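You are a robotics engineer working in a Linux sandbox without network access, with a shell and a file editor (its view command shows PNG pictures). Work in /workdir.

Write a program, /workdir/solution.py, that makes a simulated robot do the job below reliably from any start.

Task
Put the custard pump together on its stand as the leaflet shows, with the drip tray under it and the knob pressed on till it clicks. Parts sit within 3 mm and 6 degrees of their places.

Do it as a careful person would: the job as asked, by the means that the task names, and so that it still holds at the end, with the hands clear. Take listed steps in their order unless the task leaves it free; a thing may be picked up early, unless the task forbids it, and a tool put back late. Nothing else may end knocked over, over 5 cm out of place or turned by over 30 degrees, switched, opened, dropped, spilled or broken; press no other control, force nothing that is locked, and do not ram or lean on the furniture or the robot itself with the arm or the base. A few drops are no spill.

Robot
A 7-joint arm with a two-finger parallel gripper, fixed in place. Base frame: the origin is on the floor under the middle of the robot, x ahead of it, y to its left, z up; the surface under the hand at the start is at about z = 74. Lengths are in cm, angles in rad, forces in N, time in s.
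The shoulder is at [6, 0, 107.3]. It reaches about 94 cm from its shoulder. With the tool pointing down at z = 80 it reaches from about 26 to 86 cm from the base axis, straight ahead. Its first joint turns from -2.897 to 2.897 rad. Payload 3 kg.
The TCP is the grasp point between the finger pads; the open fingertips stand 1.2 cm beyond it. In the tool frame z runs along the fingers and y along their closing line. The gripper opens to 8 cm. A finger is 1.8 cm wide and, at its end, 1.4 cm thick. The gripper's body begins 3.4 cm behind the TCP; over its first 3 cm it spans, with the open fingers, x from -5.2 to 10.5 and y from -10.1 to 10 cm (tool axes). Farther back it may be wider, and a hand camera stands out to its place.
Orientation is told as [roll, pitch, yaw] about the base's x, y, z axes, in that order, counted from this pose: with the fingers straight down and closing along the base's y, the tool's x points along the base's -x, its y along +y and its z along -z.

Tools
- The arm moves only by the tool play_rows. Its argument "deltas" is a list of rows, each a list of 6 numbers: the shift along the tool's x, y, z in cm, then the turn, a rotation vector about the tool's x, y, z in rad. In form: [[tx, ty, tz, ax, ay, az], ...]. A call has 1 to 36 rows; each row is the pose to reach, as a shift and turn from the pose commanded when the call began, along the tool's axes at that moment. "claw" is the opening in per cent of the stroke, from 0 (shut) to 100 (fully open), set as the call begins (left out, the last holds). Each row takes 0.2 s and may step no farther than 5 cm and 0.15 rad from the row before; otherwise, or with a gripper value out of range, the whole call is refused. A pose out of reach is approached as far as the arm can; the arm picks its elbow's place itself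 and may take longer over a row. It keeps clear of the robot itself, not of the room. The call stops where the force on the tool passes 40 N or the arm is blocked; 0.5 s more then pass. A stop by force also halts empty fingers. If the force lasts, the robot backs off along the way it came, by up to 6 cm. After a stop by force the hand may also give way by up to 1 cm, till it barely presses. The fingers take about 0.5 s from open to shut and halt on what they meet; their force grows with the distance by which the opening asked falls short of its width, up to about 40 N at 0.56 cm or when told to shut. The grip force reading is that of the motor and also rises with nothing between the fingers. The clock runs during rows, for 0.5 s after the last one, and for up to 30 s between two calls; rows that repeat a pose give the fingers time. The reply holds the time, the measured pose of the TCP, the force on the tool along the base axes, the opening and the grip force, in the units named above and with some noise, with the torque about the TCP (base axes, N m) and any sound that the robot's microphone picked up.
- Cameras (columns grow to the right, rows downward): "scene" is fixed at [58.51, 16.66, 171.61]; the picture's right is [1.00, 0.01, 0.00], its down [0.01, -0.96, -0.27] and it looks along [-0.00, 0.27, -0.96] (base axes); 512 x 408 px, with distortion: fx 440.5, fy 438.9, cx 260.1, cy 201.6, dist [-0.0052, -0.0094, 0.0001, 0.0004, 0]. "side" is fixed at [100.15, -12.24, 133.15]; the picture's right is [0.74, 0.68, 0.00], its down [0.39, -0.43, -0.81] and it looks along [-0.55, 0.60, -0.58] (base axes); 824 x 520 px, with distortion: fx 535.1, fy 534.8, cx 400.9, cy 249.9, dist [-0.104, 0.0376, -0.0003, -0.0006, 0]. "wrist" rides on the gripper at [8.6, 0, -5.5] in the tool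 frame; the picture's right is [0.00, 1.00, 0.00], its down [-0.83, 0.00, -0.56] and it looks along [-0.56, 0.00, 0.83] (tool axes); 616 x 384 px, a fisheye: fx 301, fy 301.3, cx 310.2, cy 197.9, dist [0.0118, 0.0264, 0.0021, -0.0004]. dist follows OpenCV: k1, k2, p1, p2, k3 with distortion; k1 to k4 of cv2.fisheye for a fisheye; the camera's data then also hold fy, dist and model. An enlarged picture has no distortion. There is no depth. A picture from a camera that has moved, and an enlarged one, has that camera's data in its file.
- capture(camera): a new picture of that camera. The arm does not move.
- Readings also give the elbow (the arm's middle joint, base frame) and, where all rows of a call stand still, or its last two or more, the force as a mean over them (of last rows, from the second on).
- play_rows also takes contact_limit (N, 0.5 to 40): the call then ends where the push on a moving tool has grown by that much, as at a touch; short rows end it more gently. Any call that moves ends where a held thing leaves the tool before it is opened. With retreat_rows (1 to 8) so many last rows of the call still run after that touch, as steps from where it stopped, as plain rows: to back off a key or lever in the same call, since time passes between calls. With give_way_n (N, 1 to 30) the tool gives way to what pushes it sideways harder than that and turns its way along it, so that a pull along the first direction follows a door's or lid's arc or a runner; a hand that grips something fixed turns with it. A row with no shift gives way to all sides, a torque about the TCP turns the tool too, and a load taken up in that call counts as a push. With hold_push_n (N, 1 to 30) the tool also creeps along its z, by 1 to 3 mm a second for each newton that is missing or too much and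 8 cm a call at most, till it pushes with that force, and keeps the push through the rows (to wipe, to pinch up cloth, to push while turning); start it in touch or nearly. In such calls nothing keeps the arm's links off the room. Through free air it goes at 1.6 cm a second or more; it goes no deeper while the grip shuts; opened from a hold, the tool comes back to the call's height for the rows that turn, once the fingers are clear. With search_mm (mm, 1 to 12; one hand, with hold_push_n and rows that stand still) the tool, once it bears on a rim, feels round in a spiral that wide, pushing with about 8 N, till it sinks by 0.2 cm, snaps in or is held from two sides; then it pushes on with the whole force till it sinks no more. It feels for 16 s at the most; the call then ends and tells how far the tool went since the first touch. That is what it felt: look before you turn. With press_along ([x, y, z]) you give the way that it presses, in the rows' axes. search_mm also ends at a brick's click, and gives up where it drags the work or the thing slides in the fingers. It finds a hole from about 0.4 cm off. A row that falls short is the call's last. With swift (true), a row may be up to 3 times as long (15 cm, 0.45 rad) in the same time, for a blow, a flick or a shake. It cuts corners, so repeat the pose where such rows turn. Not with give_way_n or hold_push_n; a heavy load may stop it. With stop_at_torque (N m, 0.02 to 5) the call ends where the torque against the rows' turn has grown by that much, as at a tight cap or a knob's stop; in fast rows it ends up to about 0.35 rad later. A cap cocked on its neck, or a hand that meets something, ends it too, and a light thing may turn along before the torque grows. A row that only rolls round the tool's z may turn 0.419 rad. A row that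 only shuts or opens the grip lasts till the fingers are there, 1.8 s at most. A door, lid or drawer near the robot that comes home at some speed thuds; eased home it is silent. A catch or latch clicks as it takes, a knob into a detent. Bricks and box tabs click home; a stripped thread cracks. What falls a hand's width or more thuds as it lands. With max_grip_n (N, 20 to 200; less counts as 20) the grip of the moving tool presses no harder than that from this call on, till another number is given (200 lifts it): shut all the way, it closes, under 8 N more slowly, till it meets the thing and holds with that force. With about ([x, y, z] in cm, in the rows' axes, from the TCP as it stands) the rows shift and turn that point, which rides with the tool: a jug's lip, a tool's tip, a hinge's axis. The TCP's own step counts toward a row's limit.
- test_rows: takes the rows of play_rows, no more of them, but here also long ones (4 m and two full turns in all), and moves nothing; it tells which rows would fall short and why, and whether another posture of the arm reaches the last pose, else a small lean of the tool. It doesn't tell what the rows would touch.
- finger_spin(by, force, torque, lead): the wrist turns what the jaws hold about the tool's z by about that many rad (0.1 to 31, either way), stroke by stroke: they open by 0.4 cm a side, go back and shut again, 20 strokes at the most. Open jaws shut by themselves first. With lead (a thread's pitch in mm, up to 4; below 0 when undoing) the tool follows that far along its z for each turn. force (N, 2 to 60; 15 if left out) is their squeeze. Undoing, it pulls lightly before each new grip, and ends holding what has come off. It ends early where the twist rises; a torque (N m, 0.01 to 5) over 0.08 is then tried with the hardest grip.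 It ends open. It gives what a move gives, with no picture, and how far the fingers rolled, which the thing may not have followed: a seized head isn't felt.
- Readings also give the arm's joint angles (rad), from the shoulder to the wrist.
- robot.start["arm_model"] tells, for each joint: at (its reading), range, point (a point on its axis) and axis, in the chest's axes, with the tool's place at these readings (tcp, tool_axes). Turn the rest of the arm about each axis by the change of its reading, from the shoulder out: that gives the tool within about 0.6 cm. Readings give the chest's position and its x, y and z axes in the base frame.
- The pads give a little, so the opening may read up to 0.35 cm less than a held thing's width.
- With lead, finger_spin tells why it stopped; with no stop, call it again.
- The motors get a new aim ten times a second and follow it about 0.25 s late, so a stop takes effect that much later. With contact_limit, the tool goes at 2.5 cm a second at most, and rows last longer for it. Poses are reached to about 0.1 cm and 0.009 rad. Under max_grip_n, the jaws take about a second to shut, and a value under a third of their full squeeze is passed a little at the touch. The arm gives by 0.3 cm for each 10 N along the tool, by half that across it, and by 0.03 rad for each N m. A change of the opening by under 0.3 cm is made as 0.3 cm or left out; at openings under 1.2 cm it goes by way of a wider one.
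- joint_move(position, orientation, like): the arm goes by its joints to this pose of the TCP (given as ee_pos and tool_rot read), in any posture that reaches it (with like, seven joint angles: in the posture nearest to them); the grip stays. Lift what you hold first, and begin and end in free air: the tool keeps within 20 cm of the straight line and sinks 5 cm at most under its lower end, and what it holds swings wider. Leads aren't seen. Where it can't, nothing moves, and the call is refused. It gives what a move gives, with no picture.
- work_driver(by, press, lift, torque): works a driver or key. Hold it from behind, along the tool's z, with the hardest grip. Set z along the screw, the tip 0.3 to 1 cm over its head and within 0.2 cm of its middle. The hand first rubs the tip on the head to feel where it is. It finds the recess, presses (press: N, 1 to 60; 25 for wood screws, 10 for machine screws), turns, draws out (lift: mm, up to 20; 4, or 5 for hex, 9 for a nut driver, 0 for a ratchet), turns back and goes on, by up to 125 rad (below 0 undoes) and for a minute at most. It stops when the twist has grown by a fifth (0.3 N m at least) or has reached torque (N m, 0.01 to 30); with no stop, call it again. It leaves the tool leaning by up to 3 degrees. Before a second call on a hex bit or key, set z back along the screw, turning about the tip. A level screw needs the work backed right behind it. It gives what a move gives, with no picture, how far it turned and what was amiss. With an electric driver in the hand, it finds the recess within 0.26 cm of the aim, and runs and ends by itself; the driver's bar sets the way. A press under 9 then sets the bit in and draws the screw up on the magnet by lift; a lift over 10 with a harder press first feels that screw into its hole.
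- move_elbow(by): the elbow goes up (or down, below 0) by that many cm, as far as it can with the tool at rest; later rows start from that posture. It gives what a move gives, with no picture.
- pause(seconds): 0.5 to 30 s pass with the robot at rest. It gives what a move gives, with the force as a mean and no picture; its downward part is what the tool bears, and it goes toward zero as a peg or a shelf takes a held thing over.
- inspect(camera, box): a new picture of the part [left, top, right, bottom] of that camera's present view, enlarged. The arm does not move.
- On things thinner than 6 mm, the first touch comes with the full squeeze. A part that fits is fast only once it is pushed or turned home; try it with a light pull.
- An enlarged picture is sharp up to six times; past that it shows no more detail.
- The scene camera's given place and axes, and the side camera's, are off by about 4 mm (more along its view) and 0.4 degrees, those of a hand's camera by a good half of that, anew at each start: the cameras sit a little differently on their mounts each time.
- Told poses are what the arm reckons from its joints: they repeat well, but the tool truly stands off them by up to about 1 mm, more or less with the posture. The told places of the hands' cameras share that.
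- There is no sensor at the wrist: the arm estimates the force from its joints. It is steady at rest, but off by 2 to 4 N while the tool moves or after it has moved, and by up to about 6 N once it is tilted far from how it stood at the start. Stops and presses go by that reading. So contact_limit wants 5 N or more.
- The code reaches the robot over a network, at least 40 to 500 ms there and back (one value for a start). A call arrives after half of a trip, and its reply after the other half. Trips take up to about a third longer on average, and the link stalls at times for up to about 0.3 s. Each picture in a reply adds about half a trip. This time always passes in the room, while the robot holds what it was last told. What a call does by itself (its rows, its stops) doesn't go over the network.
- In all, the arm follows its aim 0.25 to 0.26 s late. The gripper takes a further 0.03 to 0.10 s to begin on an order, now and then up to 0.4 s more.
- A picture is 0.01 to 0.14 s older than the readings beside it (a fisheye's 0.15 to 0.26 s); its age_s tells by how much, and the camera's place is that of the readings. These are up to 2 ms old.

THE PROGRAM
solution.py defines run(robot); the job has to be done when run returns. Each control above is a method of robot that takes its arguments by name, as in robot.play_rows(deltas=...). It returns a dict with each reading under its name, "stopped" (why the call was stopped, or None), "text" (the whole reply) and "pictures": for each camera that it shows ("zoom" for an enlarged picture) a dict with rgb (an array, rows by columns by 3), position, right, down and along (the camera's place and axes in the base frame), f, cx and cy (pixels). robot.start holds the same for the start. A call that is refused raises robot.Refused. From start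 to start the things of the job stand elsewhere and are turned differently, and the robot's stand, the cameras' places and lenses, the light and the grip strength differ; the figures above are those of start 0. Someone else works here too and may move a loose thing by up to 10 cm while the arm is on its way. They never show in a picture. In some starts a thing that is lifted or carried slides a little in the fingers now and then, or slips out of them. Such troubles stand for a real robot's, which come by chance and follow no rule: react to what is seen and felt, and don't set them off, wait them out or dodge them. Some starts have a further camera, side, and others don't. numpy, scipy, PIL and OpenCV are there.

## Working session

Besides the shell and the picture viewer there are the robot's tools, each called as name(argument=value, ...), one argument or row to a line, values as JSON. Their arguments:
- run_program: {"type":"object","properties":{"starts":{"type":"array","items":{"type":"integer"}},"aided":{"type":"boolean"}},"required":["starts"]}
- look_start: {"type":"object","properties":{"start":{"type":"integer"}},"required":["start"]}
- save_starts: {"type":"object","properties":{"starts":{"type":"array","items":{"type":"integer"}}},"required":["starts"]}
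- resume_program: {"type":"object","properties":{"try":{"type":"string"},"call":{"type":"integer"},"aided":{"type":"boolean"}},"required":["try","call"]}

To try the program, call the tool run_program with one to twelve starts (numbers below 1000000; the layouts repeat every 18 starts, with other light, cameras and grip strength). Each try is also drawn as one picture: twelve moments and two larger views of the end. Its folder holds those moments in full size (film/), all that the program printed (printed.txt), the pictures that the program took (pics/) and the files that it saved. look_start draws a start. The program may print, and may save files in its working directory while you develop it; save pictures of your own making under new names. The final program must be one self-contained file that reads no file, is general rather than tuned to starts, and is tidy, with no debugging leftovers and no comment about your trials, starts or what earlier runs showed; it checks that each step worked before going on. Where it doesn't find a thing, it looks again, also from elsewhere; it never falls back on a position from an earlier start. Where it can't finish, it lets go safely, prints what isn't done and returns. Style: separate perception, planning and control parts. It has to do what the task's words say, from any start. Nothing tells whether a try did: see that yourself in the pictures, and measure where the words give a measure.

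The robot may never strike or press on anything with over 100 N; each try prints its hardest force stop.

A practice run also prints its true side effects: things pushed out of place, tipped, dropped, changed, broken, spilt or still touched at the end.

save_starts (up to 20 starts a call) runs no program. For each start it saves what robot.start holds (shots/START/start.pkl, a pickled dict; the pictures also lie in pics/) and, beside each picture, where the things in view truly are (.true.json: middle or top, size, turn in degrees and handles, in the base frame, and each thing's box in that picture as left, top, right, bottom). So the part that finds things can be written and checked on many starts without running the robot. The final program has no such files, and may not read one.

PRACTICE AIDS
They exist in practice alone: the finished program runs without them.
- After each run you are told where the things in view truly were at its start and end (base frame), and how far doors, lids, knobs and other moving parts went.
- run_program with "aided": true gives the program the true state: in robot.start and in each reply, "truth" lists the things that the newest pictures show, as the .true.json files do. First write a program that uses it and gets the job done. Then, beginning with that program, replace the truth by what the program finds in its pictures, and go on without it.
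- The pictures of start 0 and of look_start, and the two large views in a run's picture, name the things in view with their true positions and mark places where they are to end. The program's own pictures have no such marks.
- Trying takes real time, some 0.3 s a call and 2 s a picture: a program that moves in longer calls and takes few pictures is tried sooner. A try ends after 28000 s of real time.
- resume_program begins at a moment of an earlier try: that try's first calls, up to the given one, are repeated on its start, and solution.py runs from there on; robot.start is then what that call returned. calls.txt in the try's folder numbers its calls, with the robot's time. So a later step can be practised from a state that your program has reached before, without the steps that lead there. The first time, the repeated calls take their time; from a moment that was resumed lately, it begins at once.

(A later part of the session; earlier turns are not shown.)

```bash
cd /workdir && cat src/c_parts.py src/c_robot.py
```

```text
# ======================================================================================
# The pump's parts and the other things on the table
# ======================================================================================

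@dataclass(frozen=True)
class Look:
    """How a thing shows from above: a band of one colour at one height."""

    colour: str
    height: float
    inner: float
    outer: float
    rim: float = 0.0
    turns: int = 1


@dataclass(frozen=True)
class Hold:
    """Where the fingers take a part (in its own axes), how wide it is there and their opening."""

    point: tuple
    width: float
    opening: float
    squeeze_to: float = 0.0


@dataclass(frozen=True)
class Seat:
    """Where a part's foot sits over the stand's foot, what it slides on, and for how far.

    A part is let go `drop` above its seat where the hand cannot follow it all the way.
    """

    height: float
    onto: str
    travel: float
    drop: float = 0.0


@dataclass(frozen=True, eq=False)
class Kind:
    name: str
    shape: object
    look: Look
    hold: Hold = None
    seat: Seat = None


HOLE = np.array([0.0, -2.0, 7.6])
BORE = Turned([(0.85, 0), (1.3, 0), (1.3, 1.2), (0.95, 1.2), (0.85, 1.1)], smooth=(1, 2))
STAND = Kind(
    "stand",
    Built(Slab((-6.5, 6.5), (-8, 8), (0.3, 1.41), 0.15),
          Slab((4.2, 4.9), (-5.0, 2.7), (1.4, 2.02)), Slab((-4.9, -4.2), (-5.0, 2.7), (1.4, 2.02)),
          Slab((-4.2, 4.2), (2.15, 2.7), (1.4, 2.02)),
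          Pierced(Slab((-2.1, 2.1), (-4.2, 7.4), (6.4, 7.6), 1.1), HOLE[:2], 1.1),
          (BORE, pose(HOLE - 1.2 * UP)),
          (Turned([(0, 0), (1.2, 0), (1.2, 5), (0, 5)], smooth=(1, 2)), pose((0, 5.4, 1.4)))),
    Look("blue", 2.0, 0.0, 6.5, turns=36))

TRAY = Kind(
    "drip tray",
    Built(Slab((-4, 4), (-4, 4), (0.27, 1.38), 0.72, wall=0.27),
          Slab((-0.68, 0.68), (-7.2, -3.9), (0.18, 1.8), 0.15)),
    Look("white", 1.0, 0.0, 4.0, turns=36),
    Hold((0, -5.9, 1.55), 1.35, 3.2), Seat(1.4, "stand", 6.8))
NOZZLE = Kind(
    "nozzle",
    Turned([(0, 0), (0.48, 0), (0.8, 0.9), (0.8, 2.6), (1.2, 2.6), (1.2, 4.65), (1.05, 4.8), (0.5, 4.8),
            (0.5, 4.0), (0, 4.0)], smooth=(8,)),
    Look("yellow", 4.6, 0.0, 1.2, 1.2),
    Hold((0, 0, 4.3), 2.35, 3.8), Seat(5.0, "stand", 2.6))
RING = Kind(
    "seal ring",
    Turned([(1.35, 0), (1.85, 0), (1.9, 0.05), (1.9, 0.75), (1.85, 0.8), (1.35, 0.8), (1.25, 0.7), (1.25, 0.1)],
           smooth=(0, 1, 4)),
    Look("red", 0.7, 1.25, 1.9, 1.9),
    Hold((0, 0, 1.33), 3.5, 5.2, squeeze_to=3.48), Seat(7.6, "nozzle", 2.2, drop=1.5))
BARREL = Kind(
    "barrel",
    Turned([(1.4, 0), (1.7, 0), (1.7, 5.15), (1.66, 5.2), (1.4, 5.2), (1.27, 5.06), (1.27, 0.14)],
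           smooth=(0, 3, 6)),
    Look("dark", 5.1, 0.0, 1.25, 1.6),
    Hold((0, 0, 4.4), 3.35, 4.8), Seat(8.4, "nozzle", 1.4))
SPRING = Kind(
    "spring", Coil(0.985, 0.16, 2.64, 5),
    Look("green", 2.0, 0.5, 1.15, turns=8),
    Hold((0, 0, 2.7), 2.2, 3.7), Seat(9.8, "barrel", 3.8, drop=2.6))
HOPPER = Kind(
    "hopper",
    Turned([(1.9, 0), (2.2, 0), (2.2, 2.0), (5.3, 4.6), (5.3, 7.2), (5.12, 7.2), (5.05, 7.13), (5.05, 4.85),
            (1.3, 1.8), (1.3, 1.6), (1.76, 1.6), (1.76, 0.14)], smooth=(0, 5, 9, 10, 11)),
    Look("", 7.2, 0.0, 5.3, 5.2),
    Hold((0, 5.15, 6.6), 0.35, 2.4), Seat(12.0, "barrel", 1.6))
PLUNGER = Kind(
    "plunger",
    Turned([(0, 0), (1.05, 0), (1.2, 0.15), (1.2, 2.0), (0.5, 2.15), (0.5, 11.05), (0.35, 11.2), (0, 11.2)],
           smooth=(1, 4)),
    Look("white", 2.5, 0.5, 1.2, 1.25),
    Hold((0, 0, 10.3), 0.95, 2.6), Seat(12.4, "hopper", 1.6))
SIEVE = Kind(
    "sieve",
    Turned([(0.68, 0), (4.86, 0), (4.86, 0.95), (4.52, 0.95), (4.52, 0.3), (0.9, 0.3), (0.9, 2.08), (0.68, 2.1),
            (0.55, 1.95), (0.55, 0.13)], smooth=(0, 5, 9)),
    Look("yellow", 0.9, 0.0, 4.85, 4.85),
    Hold((0, 0, 2.45), 1.7, 3.2), Seat(16.7, "plunger", 6.9, drop=1.6))
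LID = Kind(
    "lid",
    Turned([(0.7, 0.6), (4.5, 0.6), (4.5, 0), (4.8, 0), (4.95, 0.15), (4.95, 0.6), (5.41, 0.6), (5.41, 0.89),
            (5.32, 1.01), (1.1, 1.0), (1.1, 2.55), (1.05, 2.6), (0.76, 2.6), (0.55, 2.4), (0.55, 0.75)],
           smooth=(0, 1, 2, 3, 5, 9, 11, 14)),
    Look("white", 1.0, 1.2, 5.4, 5.4),
    Hold((0, 0, 2.55), 2.1, 3.6), Seat(18.6, "plunger", 4.4))
KNOB = Kind(
    "knob",
    Turned([(0.66, 0), (1.2, 0), (1.2, 1.0), (1.65, 1.0), (1.9, 1.25), (1.9, 2.19), (1.4, 2.7), (0, 2.7),
            (0, 1.6), (0.52, 1.6), (0.52, 0.14)], smooth=(0, 2, 6, 9, 10)),
    Look("dark", 2.2, 0.0, 1.9, 1.9),
    Hold((0, 0, 2.1), 3.65, 5.2), Seat(22.0, "plunger", 1.6))

STEPS = (TRAY, NOZZLE, RING, BARREL, SPRING, HOPPER, PLUNGER, SIEVE, LID, KNOB)

HOLDER = Kind(
    "parts holder",
    Built(Pierced(Slab((-5.5, 5.5), (-2.25, 2.25), (0, 2.3), 0.6), (2.75, 0), 1.4)),
    Look("brown", 2.0, 0.0, 2.6, turns=36))
POCKET = np.array([2.75, 0.0, 0.5])
TARTLET = Kind(
    "tartlet", Turned([(0, 0.4), (1.8, 0.4), (2.55, 2.5), (1.9, 2.7), (0, 2.7)], smooth=(1,)),
    Look("yellow", 2.5, 0.0, 1.8, 1.9))
BAKING_TRAY = Slab((-17, 17), (-4.75, 4.75), (0, 0.8))
LEAFLET_SIZE = np.array([42.0, 30.3])
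LEAFLET_SLOPE = np.radians(62)
LEAFLET = Built((Slab((-21, 21), (0, LEAFLET_SIZE[1]), (-0.2, 0)), pose((0, 0, 0.15), turn([LEAFLET_SLOPE, 0, 0]))))



# ======================================================================================
# The robot's body
# ======================================================================================

SHOULDER = np.array([6.0, 0.0, 107.3])
UPPER_ARM, FOREARM, WRIST_OFFSET, TOOL_LENGTH = 32.66, 39.28, 8.8, 20.7
UPPER_KINK, FORE_KINK = 0.255, 0.212
TWIST_MIDDLE, TWIST_SPAN = -0.785, 2.7
FINGERTIP, FINGER_HALF_WIDTH, STROKE = 1.2, 0.9, 8.0


def twist_within_range(angle):
    return wrap(angle - TWIST_MIDDLE) + TWIST_MIDDLE


class Posture:
    """Where the arm's joints are, with the elbow up, for an array of tool poses."""

    def __init__(self, tools):
        self.axis = tools[:, :3, 2]
        self.neck = tools[:, :3, 3] - TOOL_LENGTH * self.axis
        self.forearm = outward = unit((self.neck - SHOULDER) * [1, 1, 0])
        for _ in range(8):
            square = np.cross(UP, outward)
            hinge = np.cross(self.axis, self.forearm)
            hinge = hinge * np.sign(dot(hinge, -square)) - 0.03 * square
            self.hinge = unit(hinge - dot(hinge, self.axis) * self.axis)
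            ahead = np.cross(self.hinge, self.axis)
            self.wrist = self.neck - WRIST_OFFSET * ahead
            outward = unit((self.wrist - SHOULDER) * [1, 1, 0])
            span = np.linalg.norm(self.wrist - SHOULDER, axis=1, keepdims=True)
            pitch = np.arcsin((self.wrist - SHOULDER)[:, 2:] / span)
            rise, dip = (np.arccos(np.clip((near ** 2 + span ** 2 - far ** 2) / (2 * near * span), -1, 1))
                         for near, far in ((UPPER_ARM, FOREARM), (FOREARM, UPPER_ARM)))
            self.elbow = SHOULDER + UPPER_ARM * (np.cos(pitch + rise) * outward + np.sin(pitch + rise) * UP)
            self.forearm = np.cos(pitch - dip - FORE_KINK) * outward + np.sin(pitch - dip - FORE_KINK) * UP
        self.spare = UPPER_ARM + FOREARM - span[:, 0]
        self.joints = np.hstack([
            np.arctan2(outward[:, 1:2], outward[:, :1]), np.pi / 2 - pitch - rise - UPPER_KINK, 0 * span,
            rise + dip + UPPER_KINK + FORE_KINK,
            np.arctan2(dot(np.cross(-square, self.hinge), self.forearm), dot(-square, self.hinge)),
            np.arctan2(dot(self.forearm, ahead), dot(self.forearm, self.axis)),
            twist_within_range(np.arctan2(dot(np.cross(-ahead, tools[:, :3, 0]), self.axis),
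                                          dot(-ahead, tools[:, :3, 0])))])

    def balls(self):
        """Centres and radii of balls that cover the arm from the shoulder to the hand."""
        left, back, square = -self.hinge, -self.forearm, unit(np.cross(UP, self.wrist - SHOULDER))
        spots = [(self.wrist + aside * left, 5.3) for aside in (-3.3, 0, 4, 7.8)]
        spots += [(self.neck + along * self.axis, 5.0) for along in (-3.4, 0, 3, 6)]
        spots += [((self.neck + self.wrist) / 2, 5.3)]
        spots += [(self.wrist + along * back + aside * left, radius) for along, aside, radius in
                  ((4, 8.5, 4.5), (8, 8, 4.5), (12, 7, 4.5), (16, 5, 5), (20, 2, 6), (24, 0, 6.2), (29, 0, 6.5), (34, 0, 7))]
        spots += [(self.elbow + aside * square, 6.0) for aside in (-5.5, 0, 5.5)]
        spots += [(SHOULDER + share * (self.elbow - SHOULDER), 8.5) for share in np.linspace(0, 0.8, 5)]
        return np.stack([np.c_[centres, np.full(len(centres), radius)] for centres, radius in spots], axis=1)


def packed(x, y, z, radius, spacing):
    """Balls of one radius that fill a box, as rows of centre and radius."""
    axes = [np.linspace(low + radius, high - radius, int(np.ceil((high - low - 2 * radius) / spacing)) + 1)
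            for low, high in (x, y, z)]
    return np.array([(*centre, radius) for centre in itertools.product(*axes)])


def finger_boxes(opening):
    half = opening / 2
    return [(x, tuple(sorted((side * half, side * (half + thickness)))), z)
            for x, thickness, z in (((-0.9, 0.9), 1.4, (-0.8, 1.2)), ((-1.05, 1.05), 2.0, (-2.0, -0.8)),
                                    ((-1.05, 1.05), 2.6, (-3.4, -2.0))) for side in (-1, 1)]


def finger_screens(opening, tool):
    """The fingers as things that hide what is behind them, a little enlarged."""
    return [(Slab(*((low - 0.1, high + 0.1) for low, high in box)), tool) for box in finger_boxes(opening)]


@cache
def hand_balls(opening):
    """Balls that cover the hand, in the tool's axes, grown by the gap that each must keep."""
    fingers = np.vstack([packed(*box, 0.1, 0.75) for box in finger_boxes(opening)])
    body = np.vstack([packed((-2.1, 2.1), (-10.3, 10.3), (-5.4, -3.4), 1.0, 1.2),
                      packed((-3.2, 3.2), (-10.3, 10.3), (-10.5, -4.8), 1.6, 1.7),
                      packed((-5.2, -2.5), (-1.7, 1.7), (-8.5, -4.5), 0.7, 1.2),
                      packed((7.4, 10.9), (-1.5, 1.5), (-8.0, -4.3), 0.9, 1.2),
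                      packed((3.0, 9.0), (-1.2, 1.2), (-11.0, -6.5), 1.2, 1.5)])
    return np.vstack([fingers + [0, 0, 0, 0.1], body + [0, 0, 0, 0.5]])


def placed(balls, tools):
    """Balls that ride with the tool, for each of the tool poses."""
    centres = balls[:, :3] @ tools[:, :3, :3].transpose(0, 2, 1) + tools[:, None, :3, 3]
    return np.concatenate([centres, np.broadcast_to(balls[:, 3:], centres.shape[:2] + (1,))], axis=2)


def tool_rotation(yaw, tilt=0.0):
    """The tool pointing down, turned by yaw; a positive tilt lowers the side that bears the camera."""
    return turn(UP * yaw) @ turn([0, -tilt, 0]) @ DOWNWARD
```

```bash
cd /workdir && cat src/d_view.py src/e_fit.py
```

```text
# ======================================================================================
# Perception: pictures and fitting shapes to their edges
# ======================================================================================

class View:
    """A picture with its camera. `mount` corrects the told camera pose, in the camera's axes."""

    def __init__(self, picture, mount=None):
        self.rgb = np.ascontiguousarray(picture["rgb"][..., :3])
        self.size = np.array(self.rgb.shape[1::-1])
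        axes = np.column_stack([picture[name] for name in ("right", "down", "along")])
        self.told = pose(picture["position"], Rotation.from_matrix(axes).as_matrix())
        self.camera = self.told if mount is None else self.told @ mount
        self.focal = np.array([picture["f"], picture.get("fy", picture["f"])])
        self.middle = np.array([picture["cx"], picture["cy"]])
        self.lens = picture.get("model")
        self.dist = picture.get("dist")
        self._slopes = {}

    @property
    def eye(self):
        return self.camera[:3, 3]

    def pixels(self, local):
        """Pixels of points given in the camera's axes."""
        flat = local[..., :2] / np.maximum(local[..., 2:], 1e-3)
        squared = np.sum(flat ** 2, axis=-1, keepdims=True)
        if self.lens == "fisheye":
            angle = np.arctan(np.sqrt(squared))
            bent = angle * (1 + sum(k * angle ** (2 * n + 2) for n, k in enumerate(self.dist)))
            flat = flat * bent / np.maximum(np.sqrt(squared), 1e-9)
        elif self.lens:
            k1, k2, p1, p2, k3 = self.dist
            squared = np.minimum(squared, 1.5)
            skew = np.array([p2, p1])
            flat = (flat * (1 + squared * (k1 + squared * (k2 + squared * k3)) + 2 * (flat @ skew)[..., None])
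                    + skew * squared)
        return flat * self.focal + self.middle

    def project(self, points):
        return self.pixels(carry(inverse(self.camera), points))

    def shows(self, pixels, margin=2):
        return np.all((pixels >= margin) & (pixels <= self.size - 1 - margin), axis=-1)

    def scale(self, point):
        """Pixels per cm at a point."""
        return self.focal[0] / max(carry(inverse(self.camera), point)[2], 1.0)

    def slopes(self, blur):
        """The colour gradient's second moments (xx, xy, yy) at each pixel."""
        blur = max(0.8, round(blur * 2) / 2)
        if blur not in self._slopes:
            soft = cv2.GaussianBlur(np.float32(self.rgb), (0, 0), blur)
            across = cv2.Sobel(soft, -1, 1, 0, scale=blur * 2.5 / 8)
            down = cv2.Sobel(soft, -1, 0, 1, scale=blur * 2.5 / 8)
            self._slopes[blur] = np.dstack([(across * across).mean(axis=2), (across * down).mean(axis=2),
                                            (down * down).mean(axis=2)])
        return self._slopes[blur]


def sample(image, pixels):
    """Image values at fractional pixels, given as a 2-D array of pairs."""
    pixels = np.float32(pixels)
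    return cv2.remap(image, pixels[..., 0], pixels[..., 1], cv2.INTER_LINEAR, borderMode=cv2.BORDER_REPLICATE)


def hidden(points, eye, shape, depth=14.0):
    """Which points the shape hides from the eye."""
    steps = np.concatenate([np.arange(0.06, 1.0, 0.05), np.arange(1.0, depth, 0.12)])
    return shape.contains(points[:, None] + unit(eye - points)[:, None] * steps[:, None]).any(axis=1)


class Tracing:
    """The edges of a shape that one view shows, at a supposed pose of the shape."""

    def __init__(self, view, shape, place, screens=None, count=260):
        self.view = view
        eye = carry(inverse(place), view.eye)
        finest = 2.0 / view.scale(place[:3, 3])
        spacing = max(len(skeleton(shape)) * 0.35 / count, finest)
        for _ in range(2):
            points, directions = shape.edges(eye, spacing)
            shown = view.shows(view.project(carry(place, points)), 4)
            shown[shown] = ~hidden(points[shown], eye, shape)
            if screens is not None and shown.any():
                shown[shown] = ~hidden(carry(place, points[shown]), view.eye, screens, 25.0)
            self.points, self.directions, self.share = points[shown], directions[shown], shown.mean()
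            if len(self.points) > 0.6 * count or spacing < 1.3 * finest:
                break
            spacing = max(spacing * max(len(self.points) / count, 0.15), finest)

    def pixels(self, place):
        return self.view.project(carry(place, self.points))

    def normals(self, place):
        along = unit(self.view.project(carry(place, self.points + 0.01 * self.directions)) - self.pixels(place))
        return along[:, ::-1] * [1, -1]

    def agreement(self, place, others, blur):
        """For each of the other poses, the mean sign of a matching edge under the traced points."""
        if not len(self.points):
            return np.zeros(len(others))
        across, down = np.float32(self.normals(place)).T
        to_camera = inverse(self.view.camera) @ others
        local = self.points @ to_camera[:, :3, :3].transpose(0, 2, 1) + to_camera[:, None, :3, 3]
        xx, xy, yy = np.moveaxis(sample(self.view.slopes(blur), self.view.pixels(local)), -1, 0)
        strength = np.sqrt(xx + yy + 1e-6)
        aligned = (xx * across ** 2 + 2 * xy * across * down + yy * down ** 2) / strength ** 2
        return np.mean((aligned ** 4 - 0.27) * strength / (strength + 12), axis=1)

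    def nearest_edges(self, place, reach):
        """Pixels, normals and weights of the best edge within reach of each traced point."""
        pixels, normals = self.pixels(place), self.normals(place)
        steps = np.arange(-np.ceil(reach) - 2, np.ceil(reach) + 2.1, 0.5)
        lines = pixels[:, None] + steps[:, None] * normals[:, None]
        soft = cv2.GaussianBlur(np.float32(self.view.rgb), (0, 0), 0.7)
        beside = normals[:, None, ::-1] * [1, -1]
        colours = np.mean([sample(soft, lines + side * beside) for side in (-2, -1, 0, 1, 2)], axis=0)
        slope = np.sqrt(np.mean((colours[:, 4:] - colours[:, :-4]) ** 2, axis=2))
        before, here, after = slope[:, :-2], slope[:, 1:-1], slope[:, 2:]
        steps = steps[3:-3]
        merit = np.where((here >= before) & (here > after), np.sqrt(here), 0) * np.exp(-(steps / reach) ** 2)
        best = (np.arange(len(pixels)), merit.argmax(axis=1))
        curve = np.minimum(before[best] - 2 * here[best] + after[best], -1e-6)
        offset = steps[best[1]] + np.clip(0.25 * (before[best] - after[best]) / curve, -0.5, 0.5)
        strength = np.where(merit[best] > 0, np.maximum(here[best] - 1.5, 0), 0)
        return pixels + offset[:, None] * normals, normals, strength / (strength + 6)


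@dataclass
class Match:
    place: np.ndarray
    score: float


def nudged(place, frame, motion):
    """The pose after a small shift and turn (six numbers) in the axes of `frame`."""
    return frame @ pose(motion[:3], turn(motion[3:])) @ inverse(frame) @ place


def edge_errors(pixels, edges, reach):
    """Robust residuals of pixels against what `nearest_edges` found, and their weights."""
    found, normals, weights = edges
    errors = np.sum((pixels - found) * normals, axis=1)
    return errors, weights / (1 + (errors / (0.4 * reach)) ** 2)


def polish(view, shape, start, slack, frame, screens=None, reach=6.0, expected=None):
    """Slides a shape onto the picture's edges. `slack` is the spread allowed to each of its six motions."""
    slack = np.maximum(slack, 1e-6)
    expected = start if expected is None else expected
    place, tracing = start, None
    for stage, span in enumerate(np.maximum(reach * 0.62 ** np.arange(6), 2.0)):
        if stage % 2 == 0:
            tracing = Tracing(view, shape, place, screens)
        if len(tracing.points) < 12:
            return Match(place, 0.0)
        edges = tracing.nearest_edges(place, span)
        for _ in range(3):
            pixels = tracing.pixels(place)
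            errors, weights = edge_errors(pixels, edges, span)
            slopes = np.column_stack([np.sum((tracing.pixels(nudged(place, frame, 1e-4 * motion)) - pixels)
                                             * edges[1], axis=1) / 1e-4 for motion in np.eye(6)]) * slack
            weights = weights * 25 / len(pixels) / (0.4 * span) ** 2
            moved = inverse(frame) @ place @ inverse(expected) @ frame
            strain = np.clip(np.r_[moved[:3, 3], turn_vector(moved)] / slack, -30, 30)
            step = np.linalg.solve((slopes.T * weights) @ slopes + np.eye(6), -(slopes.T * weights) @ errors - strain)
            place = nudged(place, frame, step * slack)
    return Match(place, float(tracing.agreement(place, place[None], 1.0)[0]))


def scan(view, shape, guesses, directions, span, screens=None, keep=3):
    """Tries each guess on a grid of shifts along two directions; gives the best poses and the grid's step."""
    scale = view.scale(guesses[0][:3, 3])
    count = int(np.clip(span * scale / 1.5, 2, 18 if len(guesses) < 4 else 9))
    steps = np.linspace(-span, span, 2 * count + 1)
    shifts = np.array(list(itertools.product(steps, steps))) @ np.array(directions)
    step = span / count * scale
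    found = []
    for guess in guesses:
        others = np.repeat(guess[None], len(shifts), axis=0)
        others[:, :3, 3] += shifts
        scores = Tracing(view, shape, guess, screens, count=140).agreement(guess, others, max(0.6 * step, 1.0))
        for _ in range(2):
            best = scores.argmax()
            found.append(Match(others[best], float(scores[best])))
            scores[np.linalg.norm(shifts - shifts[best], axis=1) < 2.5 * span / count] = -1
    return sorted(found, key=lambda match: -match.score)[:keep], step


def locate(view, shape, guesses, span, slack, screens=None, pivot=None):
    """The best pose of a shape near the guesses, which may be off by `span` along the table."""
    found, step = scan(view, shape, guesses, np.eye(3)[:2], span, screens)
    return max((polish(view, shape, match.place, slack, pose(carry(match.place, np.zeros(3) if pivot is None else pivot)),
                       screens, 2 + 1.5 * step) for match in found), key=lambda match: match.score)


def spun(place, turns):
    return [place @ upright(0, 0, 0, 2 * np.pi * index / turns) for index in range(turns)]


def calibrate(pictures, shape, places, screens, level):
    """The hand camera's mount and the true pose of a round thing, from its views from several sides."""
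    start = pose([*np.mean([place[:2, 3] for place in places], axis=0), level], places[0][:3, :3])
    spread = np.r_[np.full(3, 0.3), np.full(3, 0.006), 2.0, 2.0, 0.1, np.full(3 * len(pictures), 0.02)]

    def unpack(values):
        return (pose(values[:3], turn(values[3:6])),
                [shifted(start, values[6:9] + wobble) for wobble in values[9:].reshape(-1, 3)])

    values, mount = np.zeros(len(spread)), np.eye(4)
    for reach in (5.0, 3.0, 2.0):
        tracings = [Tracing(View(picture, mount), shape, place, screen)
                    for picture, place, screen in zip(pictures, places, screens)]
        edges = [tracing.nearest_edges(place, reach) for tracing, place in zip(tracings, places)]

        def residuals(scaled):
            trial, spots = unpack(scaled * spread)
            errors = [scaled]
            for tracing, (found, normals, weights), spot in zip(tracings, edges, spots):
                local = carry(inverse(tracing.view.told @ trial) @ spot, tracing.points)
                error = np.sum((tracing.view.pixels(local) - found) * normals, axis=1)
                errors.append(0.5 * weights * np.arcsinh(error / 0.7))
            return np.concatenate(errors)

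        values = least_squares(residuals, values, max_nfev=30).x
        mount, places = unpack(values * spread)
    return mount, shifted(start, (values * spread)[6:9]), np.abs((values * spread)[9:]).max()
```

```bash
cd /workdir && cat src/f_find.py src/g_table.py src/h_eyes.py
```

```text
# ======================================================================================
# Perception: finding things anywhere on the table
# ======================================================================================

def ramp(values, low, high):
    return np.clip((values - low) / (high - low), 0, 1)


def colour_maps(rgb, grey):
    """For each pixel, how far it is of each colour, given the table's grey."""
    red, green, blue = np.moveaxis((np.float32(rgb) + 6) / (np.float32(grey) + 6), -1, 0)
    light = (red + green + blue) / 3
    redder, warmer, bluer = (red - green) / (red + green), (green - blue) / (green + blue), (blue - red) / (blue + red)
    plain = ramp(np.maximum(np.abs(redder), np.abs(warmer)), 0.17, 0.09)
    return {"blue": ramp(bluer, 0.05, 0.14) * ramp(warmer, 0.0, -0.04),
            "red": ramp(redder, 0.22, 0.36) * ramp(warmer - redder, 0.05, -0.1),
            "green": ramp(redder, -0.08, -0.2) * ramp(warmer, 0.04, 0.12),
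            "yellow": ramp(warmer, 0.1, 0.25) * ramp(redder, 0.21, 0.15) * ramp(redder, -0.08, -0.02),
            "brown": ramp(warmer, 0.05, 0.15) * ramp(redder, 0.09, 0.16) * ramp(redder, 0.42, 0.34) * ramp(light, 1.15, 0.95),
            "white": ramp(light, 1.12, 1.35) * plain,
            "dark": ramp(light, 0.68, 0.42) * ramp(np.maximum(np.abs(redder), np.abs(warmer)), 0.24, 0.14),
            "": np.zeros_like(light)}


class Overview:
    """One view of the table, laid out as a map round a centre."""

    CELL = 0.2

    def __init__(self, view, centre, radius, screens=None):
        self.view, self.centre, self.screens = view, np.array(centre, float), screens
        steps = np.arange(-radius, radius, self.CELL)
        self.grid = np.dstack([*np.meshgrid(steps, steps), np.zeros((len(steps), len(steps)))]) + self.centre
        pixels = view.project(self.grid[::4, ::4])
        colours = sample(view.rgb, pixels)[view.shows(pixels)] if view.shows(pixels).any() else view.rgb[0]
        spread = np.ptp(np.float32(colours), axis=1) / (colours.max(axis=1) + 1.0)
        self.colours = colour_maps(view.rgb, np.median(colours[spread <= np.median(spread)], axis=0))

    def _disc(self, inner, outer):
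        steps = np.arange(-np.ceil(outer / self.CELL), np.ceil(outer / self.CELL) + 1) * self.CELL
        across, along = np.meshgrid(steps, steps)
        radius = np.hypot(across, along)
        band = ramp(radius, inner - self.CELL, inner) * ramp(radius, outer + self.CELL / 2, outer - self.CELL / 2)
        return np.float32(band / band.sum()), np.arctan2(along, across)

    def likeness(self, look, lift=0.0):
        """For each cell, how far the colours and edges there are those of `look`."""
        pixels = self.view.project(self.grid + (look.height + lift) * UP)
        shown = np.float32(self.view.shows(pixels))
        colour = sample(self.colours[look.colour], pixels) * shown
        beyond = look.outer * (1.65 if look.turns > 8 else 1.0) + 0.7
        score = (cv2.filter2D(colour, -1, self._disc(look.inner, look.outer)[0])
                 - cv2.filter2D(colour, -1, self._disc(beyond, beyond + 0.9)[0]))
        if look.rim:
            flat = cv2.GaussianBlur(np.float32(sample(self.view.rgb, pixels)), (0, 0), 0.8)
            across, along = cv2.Sobel(flat, -1, 1, 0, scale=0.25), cv2.Sobel(flat, -1, 0, 1, scale=0.25)
            energy = (across ** 2 + along ** 2).mean(axis=2) + 60
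            band, angle = self._disc(look.rim - 0.1, look.rim + 0.15)
            score += 0.8 * (cv2.filter2D((across ** 2 - along ** 2).mean(axis=2) / energy * shown, -1, band * np.cos(2 * angle))
                            + cv2.filter2D((2 * across * along).mean(axis=2) / energy * shown, -1, band * np.sin(2 * angle)))
        return score * shown

    def spots(self, look, allowed, count, lift=0.0):
        """The likeliest allowed places for a look, as (likeness, point)."""
        score = self.likeness(look, lift)
        size = 2 * int(max(look.outer, 1.5) / self.CELL) + 1
        peaks = (score > 0.2) & (score >= cv2.dilate(score, np.ones((size, size), np.uint8)))
        ranked = sorted(zip(score[peaks], self.grid[peaks] + lift * UP), key=lambda spot: -spot[0])[:60]
        return list(itertools.islice((spot for spot in ranked if allowed(spot[1], look.height)), count))

    def find(self, kind, allowed, count=3, lift=0.0):
        """Upright places where the kind may stand, best first."""
        matches = []
        for likeness, point in self.spots(kind.look, allowed, count, lift):
            turns = kind.look.turns if kind.look.turns > 8 else 1
            slack = np.array([1, 1, 0, 0, 0, 0.2 * (turns > 1)])
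            match = locate(self.view, kind.shape, spun(upright(*point), turns), 2.6 if turns > 1 else 0.5, slack)
            matches.append(Match(match.place, 0.5 * likeness + match.score))
        return sorted(matches, key=lambda match: -match.score)

    def find_leaflet(self, near):
        """The leaflet that faces the robot's side of the table from behind the point `near`."""
        width, length = LEAFLET_SIZE
        foot, side = np.linspace(-0.48, 0.48, 25) * width, np.linspace(0.03, 0.6, 7) * length
        border = np.r_[np.c_[foot, 0 * foot], np.c_[0 * side - width / 2, side], np.c_[0 * side + width / 2, side]]
        inward = np.r_[np.tile([0, 1], (25, 1)), np.tile([1, 0], (7, 1)), np.tile([-1, 0], (7, 1))]
        face = LEAFLET.members[0][1]
        inside, outside = (carry(face, np.c_[border + sign * inward, np.zeros(len(border))]) for sign in (0.9, -0.9))
        white = cv2.GaussianBlur(self.colours["white"], (0, 0), 0.5 * self.view.scale(near))
        offsets = np.array([(x, y, 0) for x in np.arange(-24, 24.1, 1.2) for y in np.arange(5, 45, 0.7)])
        best = Match(np.eye(4), -1.0)
        for yaw in heading(near) - np.pi / 2 + np.radians(np.arange(-70, 71, 3)):
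            frame = upright(*near, yaw)
            pixels = [self.view.project(carry(frame, offsets[:, None] + points)) for points in (inside, outside)]
            shown = self.view.shows(pixels[0]) & self.view.shows(pixels[1])
            scores = np.mean((sample(white, pixels[0]) - sample(white, pixels[1])) * shown, axis=1)
            if scores.max() > best.score:
                best = Match(frame @ pose(offsets[scores.argmax()]), float(scores.max()))
        refined = polish(self.view, LEAFLET, best.place, np.array([1, 1, 0, 0, 0, 0.05]), best.place)
        return Match(refined.place, best.score)



# ======================================================================================
# What is known of the table
# ======================================================================================

@dataclass
class Load:
    """A part in the hand, with its pose in the tool's axes."""

    kind: Kind
    place: np.ndarray

    def shape(self):
        """The part's shape; a soft one is squashed between the pads."""
        if not self.kind.hold.squeeze_to:
            return self.kind.shape
        squash = np.diag([1, self.kind.hold.squeeze_to / 2 / self.kind.shape.radius, 1, 1])
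        spin = pose(rotation=self.place[:3, :3])
        return Built((self.kind.shape, spin.T @ squash @ spin))

    def balls(self):
        points = carry(self.place, skeleton(self.kind.shape))
        return np.c_[points, np.full(len(points), 0.05)]


@dataclass
class Table:
    """The table's height, each thing's place, the parts fitted so far and what else stands there."""

    level: float
    places: dict
    fitted: list
    others: list

    def solids(self, without=()):
        return [(kind.shape, place) for kind, place in self.places.items() if kind not in without] + self.others

    def loose(self):
        return [kind for kind in STEPS if kind in self.places and kind not in self.fitted]

    def base_of(self, kind):
        """The kind that a part is put on or in."""
        return next(other for other in (STAND, *STEPS) if other.name == kind.seat.onto)

    def seat(self, kind):
        """The part's place in the finished pump."""
        stand, base = self.places[STAND], self.base_of(kind)
        if kind is TRAY:
            return stand @ pose((HOLE[0], HOLE[1], kind.seat.height))
        x, y = self.places[base][:2, 3] if base in self.fitted else carry(stand, HOLE)[:2]
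        return upright(x, y, stand[2, 3] + kind.seat.height)

    def at_step(self, kind):
        """The table as it will be when this part's turn has come."""
        earlier = list(STEPS[:STEPS.index(kind)])
        seats = {part: self.seat(part) for part in earlier if part not in self.fitted}
        return Table(self.level, self.places | seats, earlier, self.others)

    def with_place(self, kind, place):
        return Table(self.level, self.places | {kind: place}, self.fitted, self.others)

    def without(self, kind):
        return Table(self.level, {other: place for other, place in self.places.items() if other is not kind},
                     self.fitted, self.others)

    def move_stand(self, place):
        """The fitted parts go along with the stand."""
        motion = place @ inverse(self.places[STAND])
        for kind in (STAND, *self.fitted):
            self.places[kind] = motion @ self.places[kind]


# ======================================================================================
# Perception: taking pictures and measuring single things
# ======================================================================================

class Eyes:
    """The cameras, with the corrections found for their mounts."""

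    def __init__(self, robot, arm):
        self.robot, self.arm = robot, arm
        self.lenses = robot.start["pictures"]
        self.mounts = {camera: np.eye(4) for camera in self.lenses}
        self.on_tool = inverse(arm.tool) @ View(self.lenses["wrist"]).told

    def lens(self, camera, tool=None):
        """A view without a fresh picture, for working out what a camera would show."""
        view = View(self.lenses[camera], self.mounts[camera])
        if camera == "wrist":
            view.camera = (self.arm.tool if tool is None else tool) @ self.on_tool @ self.mounts[camera]
        return view

    def wide(self, camera):
        return View(self.robot.capture(camera=camera)["pictures"][camera], self.mounts[camera])

    def picture_of(self, camera, points, margin):
        """An enlarged picture of points, with a margin in cm round them."""
        lens = self.lens(camera)
        pixels = np.clip(lens.project(points), 0, lens.size)
        low, high = pixels.min(axis=0), pixels.max(axis=0)
        half = np.clip((high - low).max() / 2 + margin * lens.scale(np.mean(points, axis=0)), 24, lens.size.min() / 2)
        middle = np.clip((low + high) / 2, half, lens.size - half)
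        box = np.int32(np.r_[middle - half, middle + half]).tolist()
        return self.robot.inspect(camera=camera, box=box)["pictures"]["zoom"]

    def close(self, camera, shape, place, margin):
        return View(self.picture_of(camera, carry(place, skeleton(shape)), margin), self.mounts[camera])

    def screens(self, view, solids, point):
        """Those of the solids and fingers that may hide something near a point from a view."""
        ray = point + np.outer(np.arange(0, 25, 1.5), unit(view.eye - point))
        near = [(shape, place) for shape, place in solids + finger_screens(self.arm.width, self.arm.tool)
                if shape.distance(carry(inverse(place), ray)).min() < 7.5]
        return Built(*near) if near else None


def turns_of(kind, place):
    """The poses to try for a thing whose turn about its axis shows but is not known."""
    return spun(place, 8) if kind is SPRING else [place]


def measure_standing(view, kind, place, span, screens, shape=None):
    """Fits a thing that stands upright near a place."""
    turning = 0.4 if kind is SPRING else 0.1 * (kind.look.turns > 1)
    return locate(view, shape or kind.shape, turns_of(kind, place), span, np.array([1, 1, 0.03, 0, 0, turning]), screens)


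def measure_held(view, load, tool, screens, expected_score):
    """Fits a part in the hand, which may have slid along the pads or swung between them."""
    start, shape = tool @ load.place, load.shape()
    near = polish(view, shape, start, np.array([0.1, 0.1, 0.1, 0.004, 0.012, 0.004]), tool, screens, 12.0)
    if near.score > 0.85 * expected_score:
        return near
    guesses = [nudged(start, tool, np.array([0, 0, 0, 0, swing, 0])) for swing in (0, -0.12, 0.12, -0.3, 0.3, -0.5, 0.5)]
    found, step = scan(view, shape, guesses, tool[:3, [0, 2]].T, 1.4, screens, keep=4)
    far = max((polish(view, shape, match.place, np.array([0.4, 0.1, 0.4, 0.01, 0.1, 0.01]), tool, screens,
                      2 + 1.5 * step) for match in found), key=lambda match: match.score)
    return far if far.score > near.score + 0.03 else near
```

```bash
cd /workdir && cat src/k_plan.py src/m_arm.py
```

```text
# ======================================================================================
# Planning: clearances, routes, grasps and ways into the seats
# ======================================================================================

AMPLE = 2.5
HOVER = 4.0
LOOK_HEIGHT = 7.0
AWKWARD = 18.0
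TILTS = np.radians([0, 10, -10, 18, -18, 26, -26, 34, -34, 42, -42, 48, -48])
TRAY_WAYS = [[(x, y, height + HOVER), (x, y, height), (0, 0, height), (0, 0, 0)]
             for x, y, height in ((0, -7.2, 0.2), (0, -7.2, 1.6), (0, -7.2, 3.0), (7, 0, 1.2), (-7, 0, 1.2),
                                  (7, 0, 3.0), (-7, 0, 3.0))]


@dataclass
class Choice:
    """Tool poses to pass through, and how awkward they are."""

    cost: float
    tools: np.ndarray = None


def gaps(balls, solids, level):
    """For the table and each solid, and for each pose, the least gap that the balls leave."""
    centres, radii = balls[..., :3], balls[..., 3]
    least = [(centres[..., 2] - radii).min(axis=1) - level]
    for shape, place in solids:
        middle, half = bounds(shape)
        local = carry(inverse(place), centres)
        near = np.all(np.abs(local - middle) < half + (radii + AMPLE)[..., None], axis=-1)
        room = np.full(radii.shape, AMPLE)
        room[near] = shape.distance(local[near]) - radii[near]
        least.append(room.min(axis=1))
    return np.minimum(least, AMPLE)


def robot_gaps(table, tools, opening, load=None):
    hand = hand_balls(round(opening, 1))
    balls = [placed(hand if load is None else np.vstack([hand, load.balls()]), tools),
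             Posture(tools).balls() + [0, 0, 0, 1.0]]
    return gaps(np.concatenate(balls, axis=1), table.solids(), table.level)


def strain(tools):
    """How hard each pose is on the arm; infinite where it cannot be taken."""
    posture = Posture(tools)
    roll, bend, twist = posture.joints[:, 4:].T
    possible = ((posture.spare > 0.3) & (posture.spare < 46) & (np.abs(roll) < 1.1) & (bend > -0.4)
                & (np.abs(twist - TWIST_MIDDLE) < TWIST_SPAN))
    cost = 0.6 * np.maximum(2.5 - posture.spare, 0) ** 2 + 2 * roll ** 2 + 0.1 * twist ** 2
    return np.where(possible, cost, np.inf)


def easiest(table, options, opening, load=None):
    """The least awkward of several options, each a series of tool poses."""
    options = np.array(options)
    costs = strain(options.reshape(-1, 4, 4)).reshape(options.shape[:2]).max(axis=1)
    options, costs = options[np.isfinite(costs)], costs[np.isfinite(costs)]
    if not len(options):
        return Choice(np.inf)
    room = robot_gaps(table, options.reshape(-1, 4, 4), opening, load).reshape(-1, *options.shape[:2]).min(axis=2)
    costs = np.where(room.min(axis=0) >= 0, costs + np.sum(np.maximum(1.8 - room, 0) ** 2, axis=0), np.inf)
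    return Choice(costs.min(), options[costs.argmin()])


def within_reach(tools, spare=0.8):
    """The poses, drawn toward the robot as far as needed."""
    tools = np.array(tools)
    for _ in range(4):
        lacking = np.maximum(spare - Posture(tools).spare, 0)[:, None]
        tools[:, :3, 3] -= lacking * unit((tools[:, :3, 3] - SHOULDER) * [1, 1, 0])
    return tools


def to_polar(tool):
    """Azimuth, radius, height, two angles of lean and the wrist's twist."""
    offset = tool[:3, 3] - SHOULDER
    local = turn(-heading(offset) * UP) @ tool[:3, :3]
    swing = turn_onto(-UP, local[:, 2])
    twist, joint = -heading(-(swing.T @ local)[:, 0]), Posture(tool[None]).joints[0, 6]
    return np.r_[heading(offset), np.hypot(*offset[:2]), tool[2, 3], turn_vector(swing)[:2],
                 joint + wrap(twist - joint)]


def from_polar(values):
    azimuth, radius, height, lean_x, lean_y, twist = values
    spin = turn(azimuth * UP)
    return pose(SHOULDER * [1, 1, 0] + spin @ [radius, 0, height],
                spin @ turn([lean_x, lean_y, 0]) @ tool_rotation(-twist))


def route(table, start, goal, opening, load=None):
    """Three legs of tool poses from start to goal: up as far as needed, round the robot's axis, and down."""
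    first, last = to_polar(start), to_polar(goal)
    spare = min(0.8, *Posture(np.array([start, goal])).spare)
    best = Choice(np.inf)
    for detour, rise, pull in sorted((rise + pull, rise, pull) for rise in np.arange(0, 33, 2.5) for pull in (0, 8, 18)):
        if 0.4 * detour >= best.cost:
            break
        high = [np.r_[end[0], max(end[1] - pull, min(end[1], 38)), max(first[2], last[2]) + rise, end[3:]]
                for end in (first, last)]
        knots = np.array([first, *high, last])
        counts = np.int32(np.linalg.norm(np.diff(knots, axis=0) * [70, 1, 1, 14, 14, 14], axis=1) / 1.8) + 1
        tools = within_reach([start] + [from_polar(near + share * (far - near))
                                        for near, far, count in zip(knots, knots[1:], counts)
                                        for share in np.arange(1, count + 1) / count], spare)
        room = robot_gaps(table, tools, opening, load)
        cost = 0.4 * detour + np.sum((AMPLE - room[1:]) ** 2)
        if np.all(room >= np.minimum(room[:, :1], 0) - 0.05) and cost < best.cost:
            best = Choice(cost, np.split(tools[1:], np.cumsum(counts)[:2]))
    if best.tools is None:
        raise Trouble("there is no clear route for the arm")
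    return best.tools


def grip_of(kind, tilt, flip):
    """The tool's pose in a part's axes. It leans about the pads' outer end, which reaches no deeper for it."""
    pivot = 0.7
    rise = (FINGERTIP - pivot) * np.cos(tilt) + FINGER_HALF_WIDTH * abs(np.sin(tilt)) - FINGERTIP
    rotation = tool_rotation(np.pi / 2 * (kind is TRAY) + flip, tilt)
    return pose(kind.hold.point + rise * UP, rotation) @ pose(-pivot * UP)


def alike(kind, place):
    """The poses in which a part would fill the same room."""
    return [place] if kind is TRAY else spun(place, 24)


def along(tool, offsets, spacing=2.0):
    """The tool shifted through a series of offsets, with poses in between."""
    offsets = np.array(offsets, float)
    points = [offsets[0]] + [near + share * (far - near) for near, far in zip(offsets, offsets[1:])
                             for share in np.linspace(0, 1, int(np.linalg.norm(far - near) / spacing) + 2)[1:]]
    return np.array([shifted(tool, point) for point in points])


def way_in(table, load):
    """How to bring a held part into its seat: the tool's poses from the hover to the release."""
    kind, seat = load.kind, table.seat(load.kind)
    if kind is not TRAY:
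        offsets = np.outer([kind.seat.travel + HOVER, kind.seat.drop], UP)
        return easiest(table, [along(goal @ inverse(load.place), offsets, 2.5) for goal in alike(kind, seat)],
                       kind.hold.opening)
    tool, best = seat @ inverse(load.place), Choice(np.inf)
    for rank, way in enumerate(TRAY_WAYS):
        offsets = np.array(way) @ seat[:3, :3].T
        tools = along(tool, offsets)
        around = table.without(STAND)
        cost = rank + easiest(table, [tools], kind.hold.opening).cost + easiest(around, [tools], 0.0, load).cost
        if cost < best.cost:
            best = Choice(cost, np.array([shifted(tool, offset) for offset in offsets]))
    return best


def way_down(table, load, spot):
    """How to stand a held part on the table at a spot."""
    return easiest(table, [along(goal @ inverse(load.place), np.outer([HOVER, 0], UP))
                           for goal in alike(load.kind, spot)], load.kind.hold.opening)


def grasp(table, kind, onward):
    """The best grasp of a loose part, from the look at it down; `onward` prices what follows with that load."""
    best, rest = Choice(np.inf), table.without(kind)
    offsets = np.outer([LOOK_HEIGHT, 0], UP)
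    for tilt, flip in itertools.product(TILTS, (0, np.pi) if any(kind.hold.point[:2]) else (0,)):
        penalty = 14 * tilt ** 2 + 3 * abs(tilt)
        if penalty >= best.cost:
            break
        grip = grip_of(kind, tilt, flip)
        taking = easiest(table, [along(place @ grip, offsets, 2.5) for place in alike(kind, table.places[kind])],
                         kind.hold.opening)
        if penalty + taking.cost < best.cost:
            cost = penalty + taking.cost + onward(rest, Load(kind, inverse(grip))).cost
            best = min(best, Choice(cost, taking.tools), key=lambda choice: choice.cost)
    return best


def free_spots(table, kind):
    """Places among the things on the table where a part could stand, nearest and roomiest first."""
    rest = table.without(kind)
    corners = np.vstack([carry(place, skeleton(shape)) for shape, place in rest.solids()])
    hull = cv2.convexHull(np.float32(corners[corners[:, 2] < table.level + 2.6, :2]))
    low, high = hull.min(axis=(0, 1)), hull.max(axis=(0, 1))
    radius = np.linalg.norm(bounds(kind.shape)[1][:2]) * 0.8
    points = np.array([(x, y, table.level) for x in np.arange(low[0], high[0], 2.5) for y in np.arange(low[1], high[1], 2.5)
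                       if cv2.pointPolygonTest(hull, (float(x), float(y)), True) > 0.5 * radius + 1])
    room = np.min([shape.distance(carry(inverse(place), points + 0.7 * UP)) for shape, place in rest.solids()], axis=0)
    reach = np.linalg.norm((points - SHOULDER)[:, :2], axis=1)
    cost = (0.1 * np.linalg.norm(points - table.places[kind][:3, 3], axis=1) + np.maximum(radius + 7 - room, 0)
            + 0.5 * np.maximum(np.abs(reach - 60) - 12, 0))
    yaws = heading(table.seat(kind)[:, 0]) + np.array([0, 0.9, -0.9] if kind is TRAY else [0])
    middle = bounds(kind.shape)[0] * [1, 1, 0]
    return [upright(*points[index], yaw) @ pose(-middle) for index in np.argsort(cost)[:12]
            if room[index] > radius + 1.5 for yaw in yaws]


def fitting_cost(table, kind):
    return grasp(table.at_step(kind), kind, way_in).cost


def graspable(table, kind):
    return np.isfinite(grasp(table, kind, lambda rest, load: Choice(0.0)).cost)


def set_aside(table, moved, for_kind):
    """A spot for one part that makes another (or itself) easy to fit, or None."""
    if graspable(table, moved):
        for spot in free_spots(table, moved):
            after = table.with_place(moved, spot)
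            possible = fitting_cost(after, moved) < AWKWARD and (moved is for_kind or graspable(after, for_kind))
            if possible and np.isfinite(grasp(table, moved, lambda rest, load: way_down(rest, load, spot)).cost):
                return spot
    return None


def preparation(table, kind):
    """The part and spot of a move that should come before this part is fitted, or None."""
    for later in table.loose():
        then = table.at_step(later)
        for other in then.loose()[1:]:
            then = then.without(other)
        if later is not kind and not graspable(then, later) and (spot := set_aside(table, later, later)) is not None:
            return later, spot
    if fitting_cost(table, kind) < AWKWARD:
        return None
    ends = [table.places[kind][:3, 3], table.seat(kind)[:3, 3]]
    for moved in sorted(table.loose(), key=lambda other: np.linalg.norm(ends - table.places[other][:3, 3], axis=1).min()):
        helps = moved is kind or graspable(table.without(moved), kind) and not graspable(table, kind)
        if (helps or fitting_cost(table.without(moved), kind) < AWKWARD) and (spot := set_aside(table, moved, kind)) is not None:
            return moved, spot
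    return None


# ======================================================================================
# Control: the arm and its gripper
# ======================================================================================

class Arm:
    """Moves the tool through poses given in the base frame."""

    ROW_TURN = 0.1
    ROWS = 28

    def __init__(self, robot):
        self.robot, self.opening = robot, STROKE
        self._note(robot.start)
        self.aim = self.tool

    def _note(self, reply):
        self.reply, self.width = reply, reply["gripper_width"]
        self.tool = pose(reply["ee_pos"], Rotation.from_euler("xyz", reply["tool_rot"]).as_matrix() @ DOWNWARD)

    def play(self, tools, **options):
        """Plays one row for each pose; tells whether the last was reached without a stop."""
        rows = [np.r_[step[:3, 3], turn_vector(step)].tolist() for step in inverse(self.aim) @ np.array(tools)]
        self._note(self.robot.play_rows(deltas=rows, **options))
        distance, angle = gap(tools[-1], self.tool)
        arrived = not self.reply["stopped"] and "out of reach" not in self.reply["text"] and distance < 1.0 and angle < 0.06
        self.aim = tools[-1] if arrived else self.tool
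        return arrived

    def follow(self, tools, stride=3.5, **options):
        """Goes through the poses at `stride` a row, easing in and out; False if something stopped it."""
        tools = [self.aim, *tools]
        sizes = [max(distance / stride, angle / self.ROW_TURN, 1e-6) for distance, angle in map(gap, tools, tools[1:])]
        marks = np.r_[0, np.cumsum(sizes)]
        ends = np.linspace(0, marks[-1], int(marks[-1] / self.ROWS) + 2)
        for begin, end in zip(ends, ends[1:]):
            count = int(end - begin) + (3 if stride > 1 else 1)
            speeds = np.minimum(np.minimum(np.arange(1, count + 1), np.arange(count, 0, -1)), 3 if stride > 1 else 1)
            spots = np.interp(begin + (end - begin) * np.cumsum(speeds) / speeds.sum(), marks, np.arange(len(marks)))
            indices = np.minimum(np.int32(spots), len(tools) - 2)
            rows = [blend(tools[index], tools[index + 1], spot - index) for index, spot in zip(indices, spots)]
            if not self.play(rows + rows[-1:], **options):
                return False
        return True

    def move(self, tools, stride=3.5):
        if not self.follow(tools, stride):
            raise Trouble(f"the arm stopped on its way ({self.reply['stopped'] or 'out of reach'})")

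    def feel(self, goal, stride=0.45, limit=7):
        """Moves slowly toward a pose until it is there or held up; tells the distance still to go."""
        left = np.inf
        while not self.follow([goal], stride, contact_limit=limit):
            before, left = left, gap(self.tool, goal)[0]
            if left < 0.12 or before - left < 0.12:
                return left
        return 0.0

    def rise(self, height, stride=1.5):
        self.move(within_reach([shifted(self.aim, height * UP)], min(0.8, Posture(self.aim[None]).spare[0])), stride)

    def set_opening(self, opening):
        self.opening = opening
        self.play([self.aim], claw=100 * opening / STROKE)

    def press(self, force, **options):
        """Pushes straight down with a force, where the tool is."""
        self.play([self.aim] * 10, hold_push_n=force, press_along=(-self.aim[2, :3]).tolist(), **options)
        self.aim = self.tool

    def swing(self, tools):
        """Goes along the poses by the joints, in short moves that each end with the elbow on top."""
        joints = Posture(np.array([self.aim, *tools])).joints
        bent = np.r_[0, np.cumsum(np.abs(np.diff(joints[:, 1:6], axis=0)).max(axis=1))]
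        stops = np.searchsorted(bent, np.linspace(0, bent[-1], int(bent[-1] / 0.45) + 2)[1:-1])
        drifted = [0] if abs(self.reply["joint angles"][2]) > 0.45 else []
        for index in [*drifted, *stops, len(tools)]:
            goal = tools[index - 1] if index else self.aim
            self._note(self.robot.joint_move(
                position=goal[:3, 3].tolist(), like=joints[index].tolist(),
                orientation=Rotation.from_matrix(goal[:3, :3] @ DOWNWARD).as_euler("xyz").tolist()))
            self.aim = self.tool
            if self.reply["stopped"]:
                raise Trouble(f"the arm stopped on its way ({self.reply['stopped']})")
```

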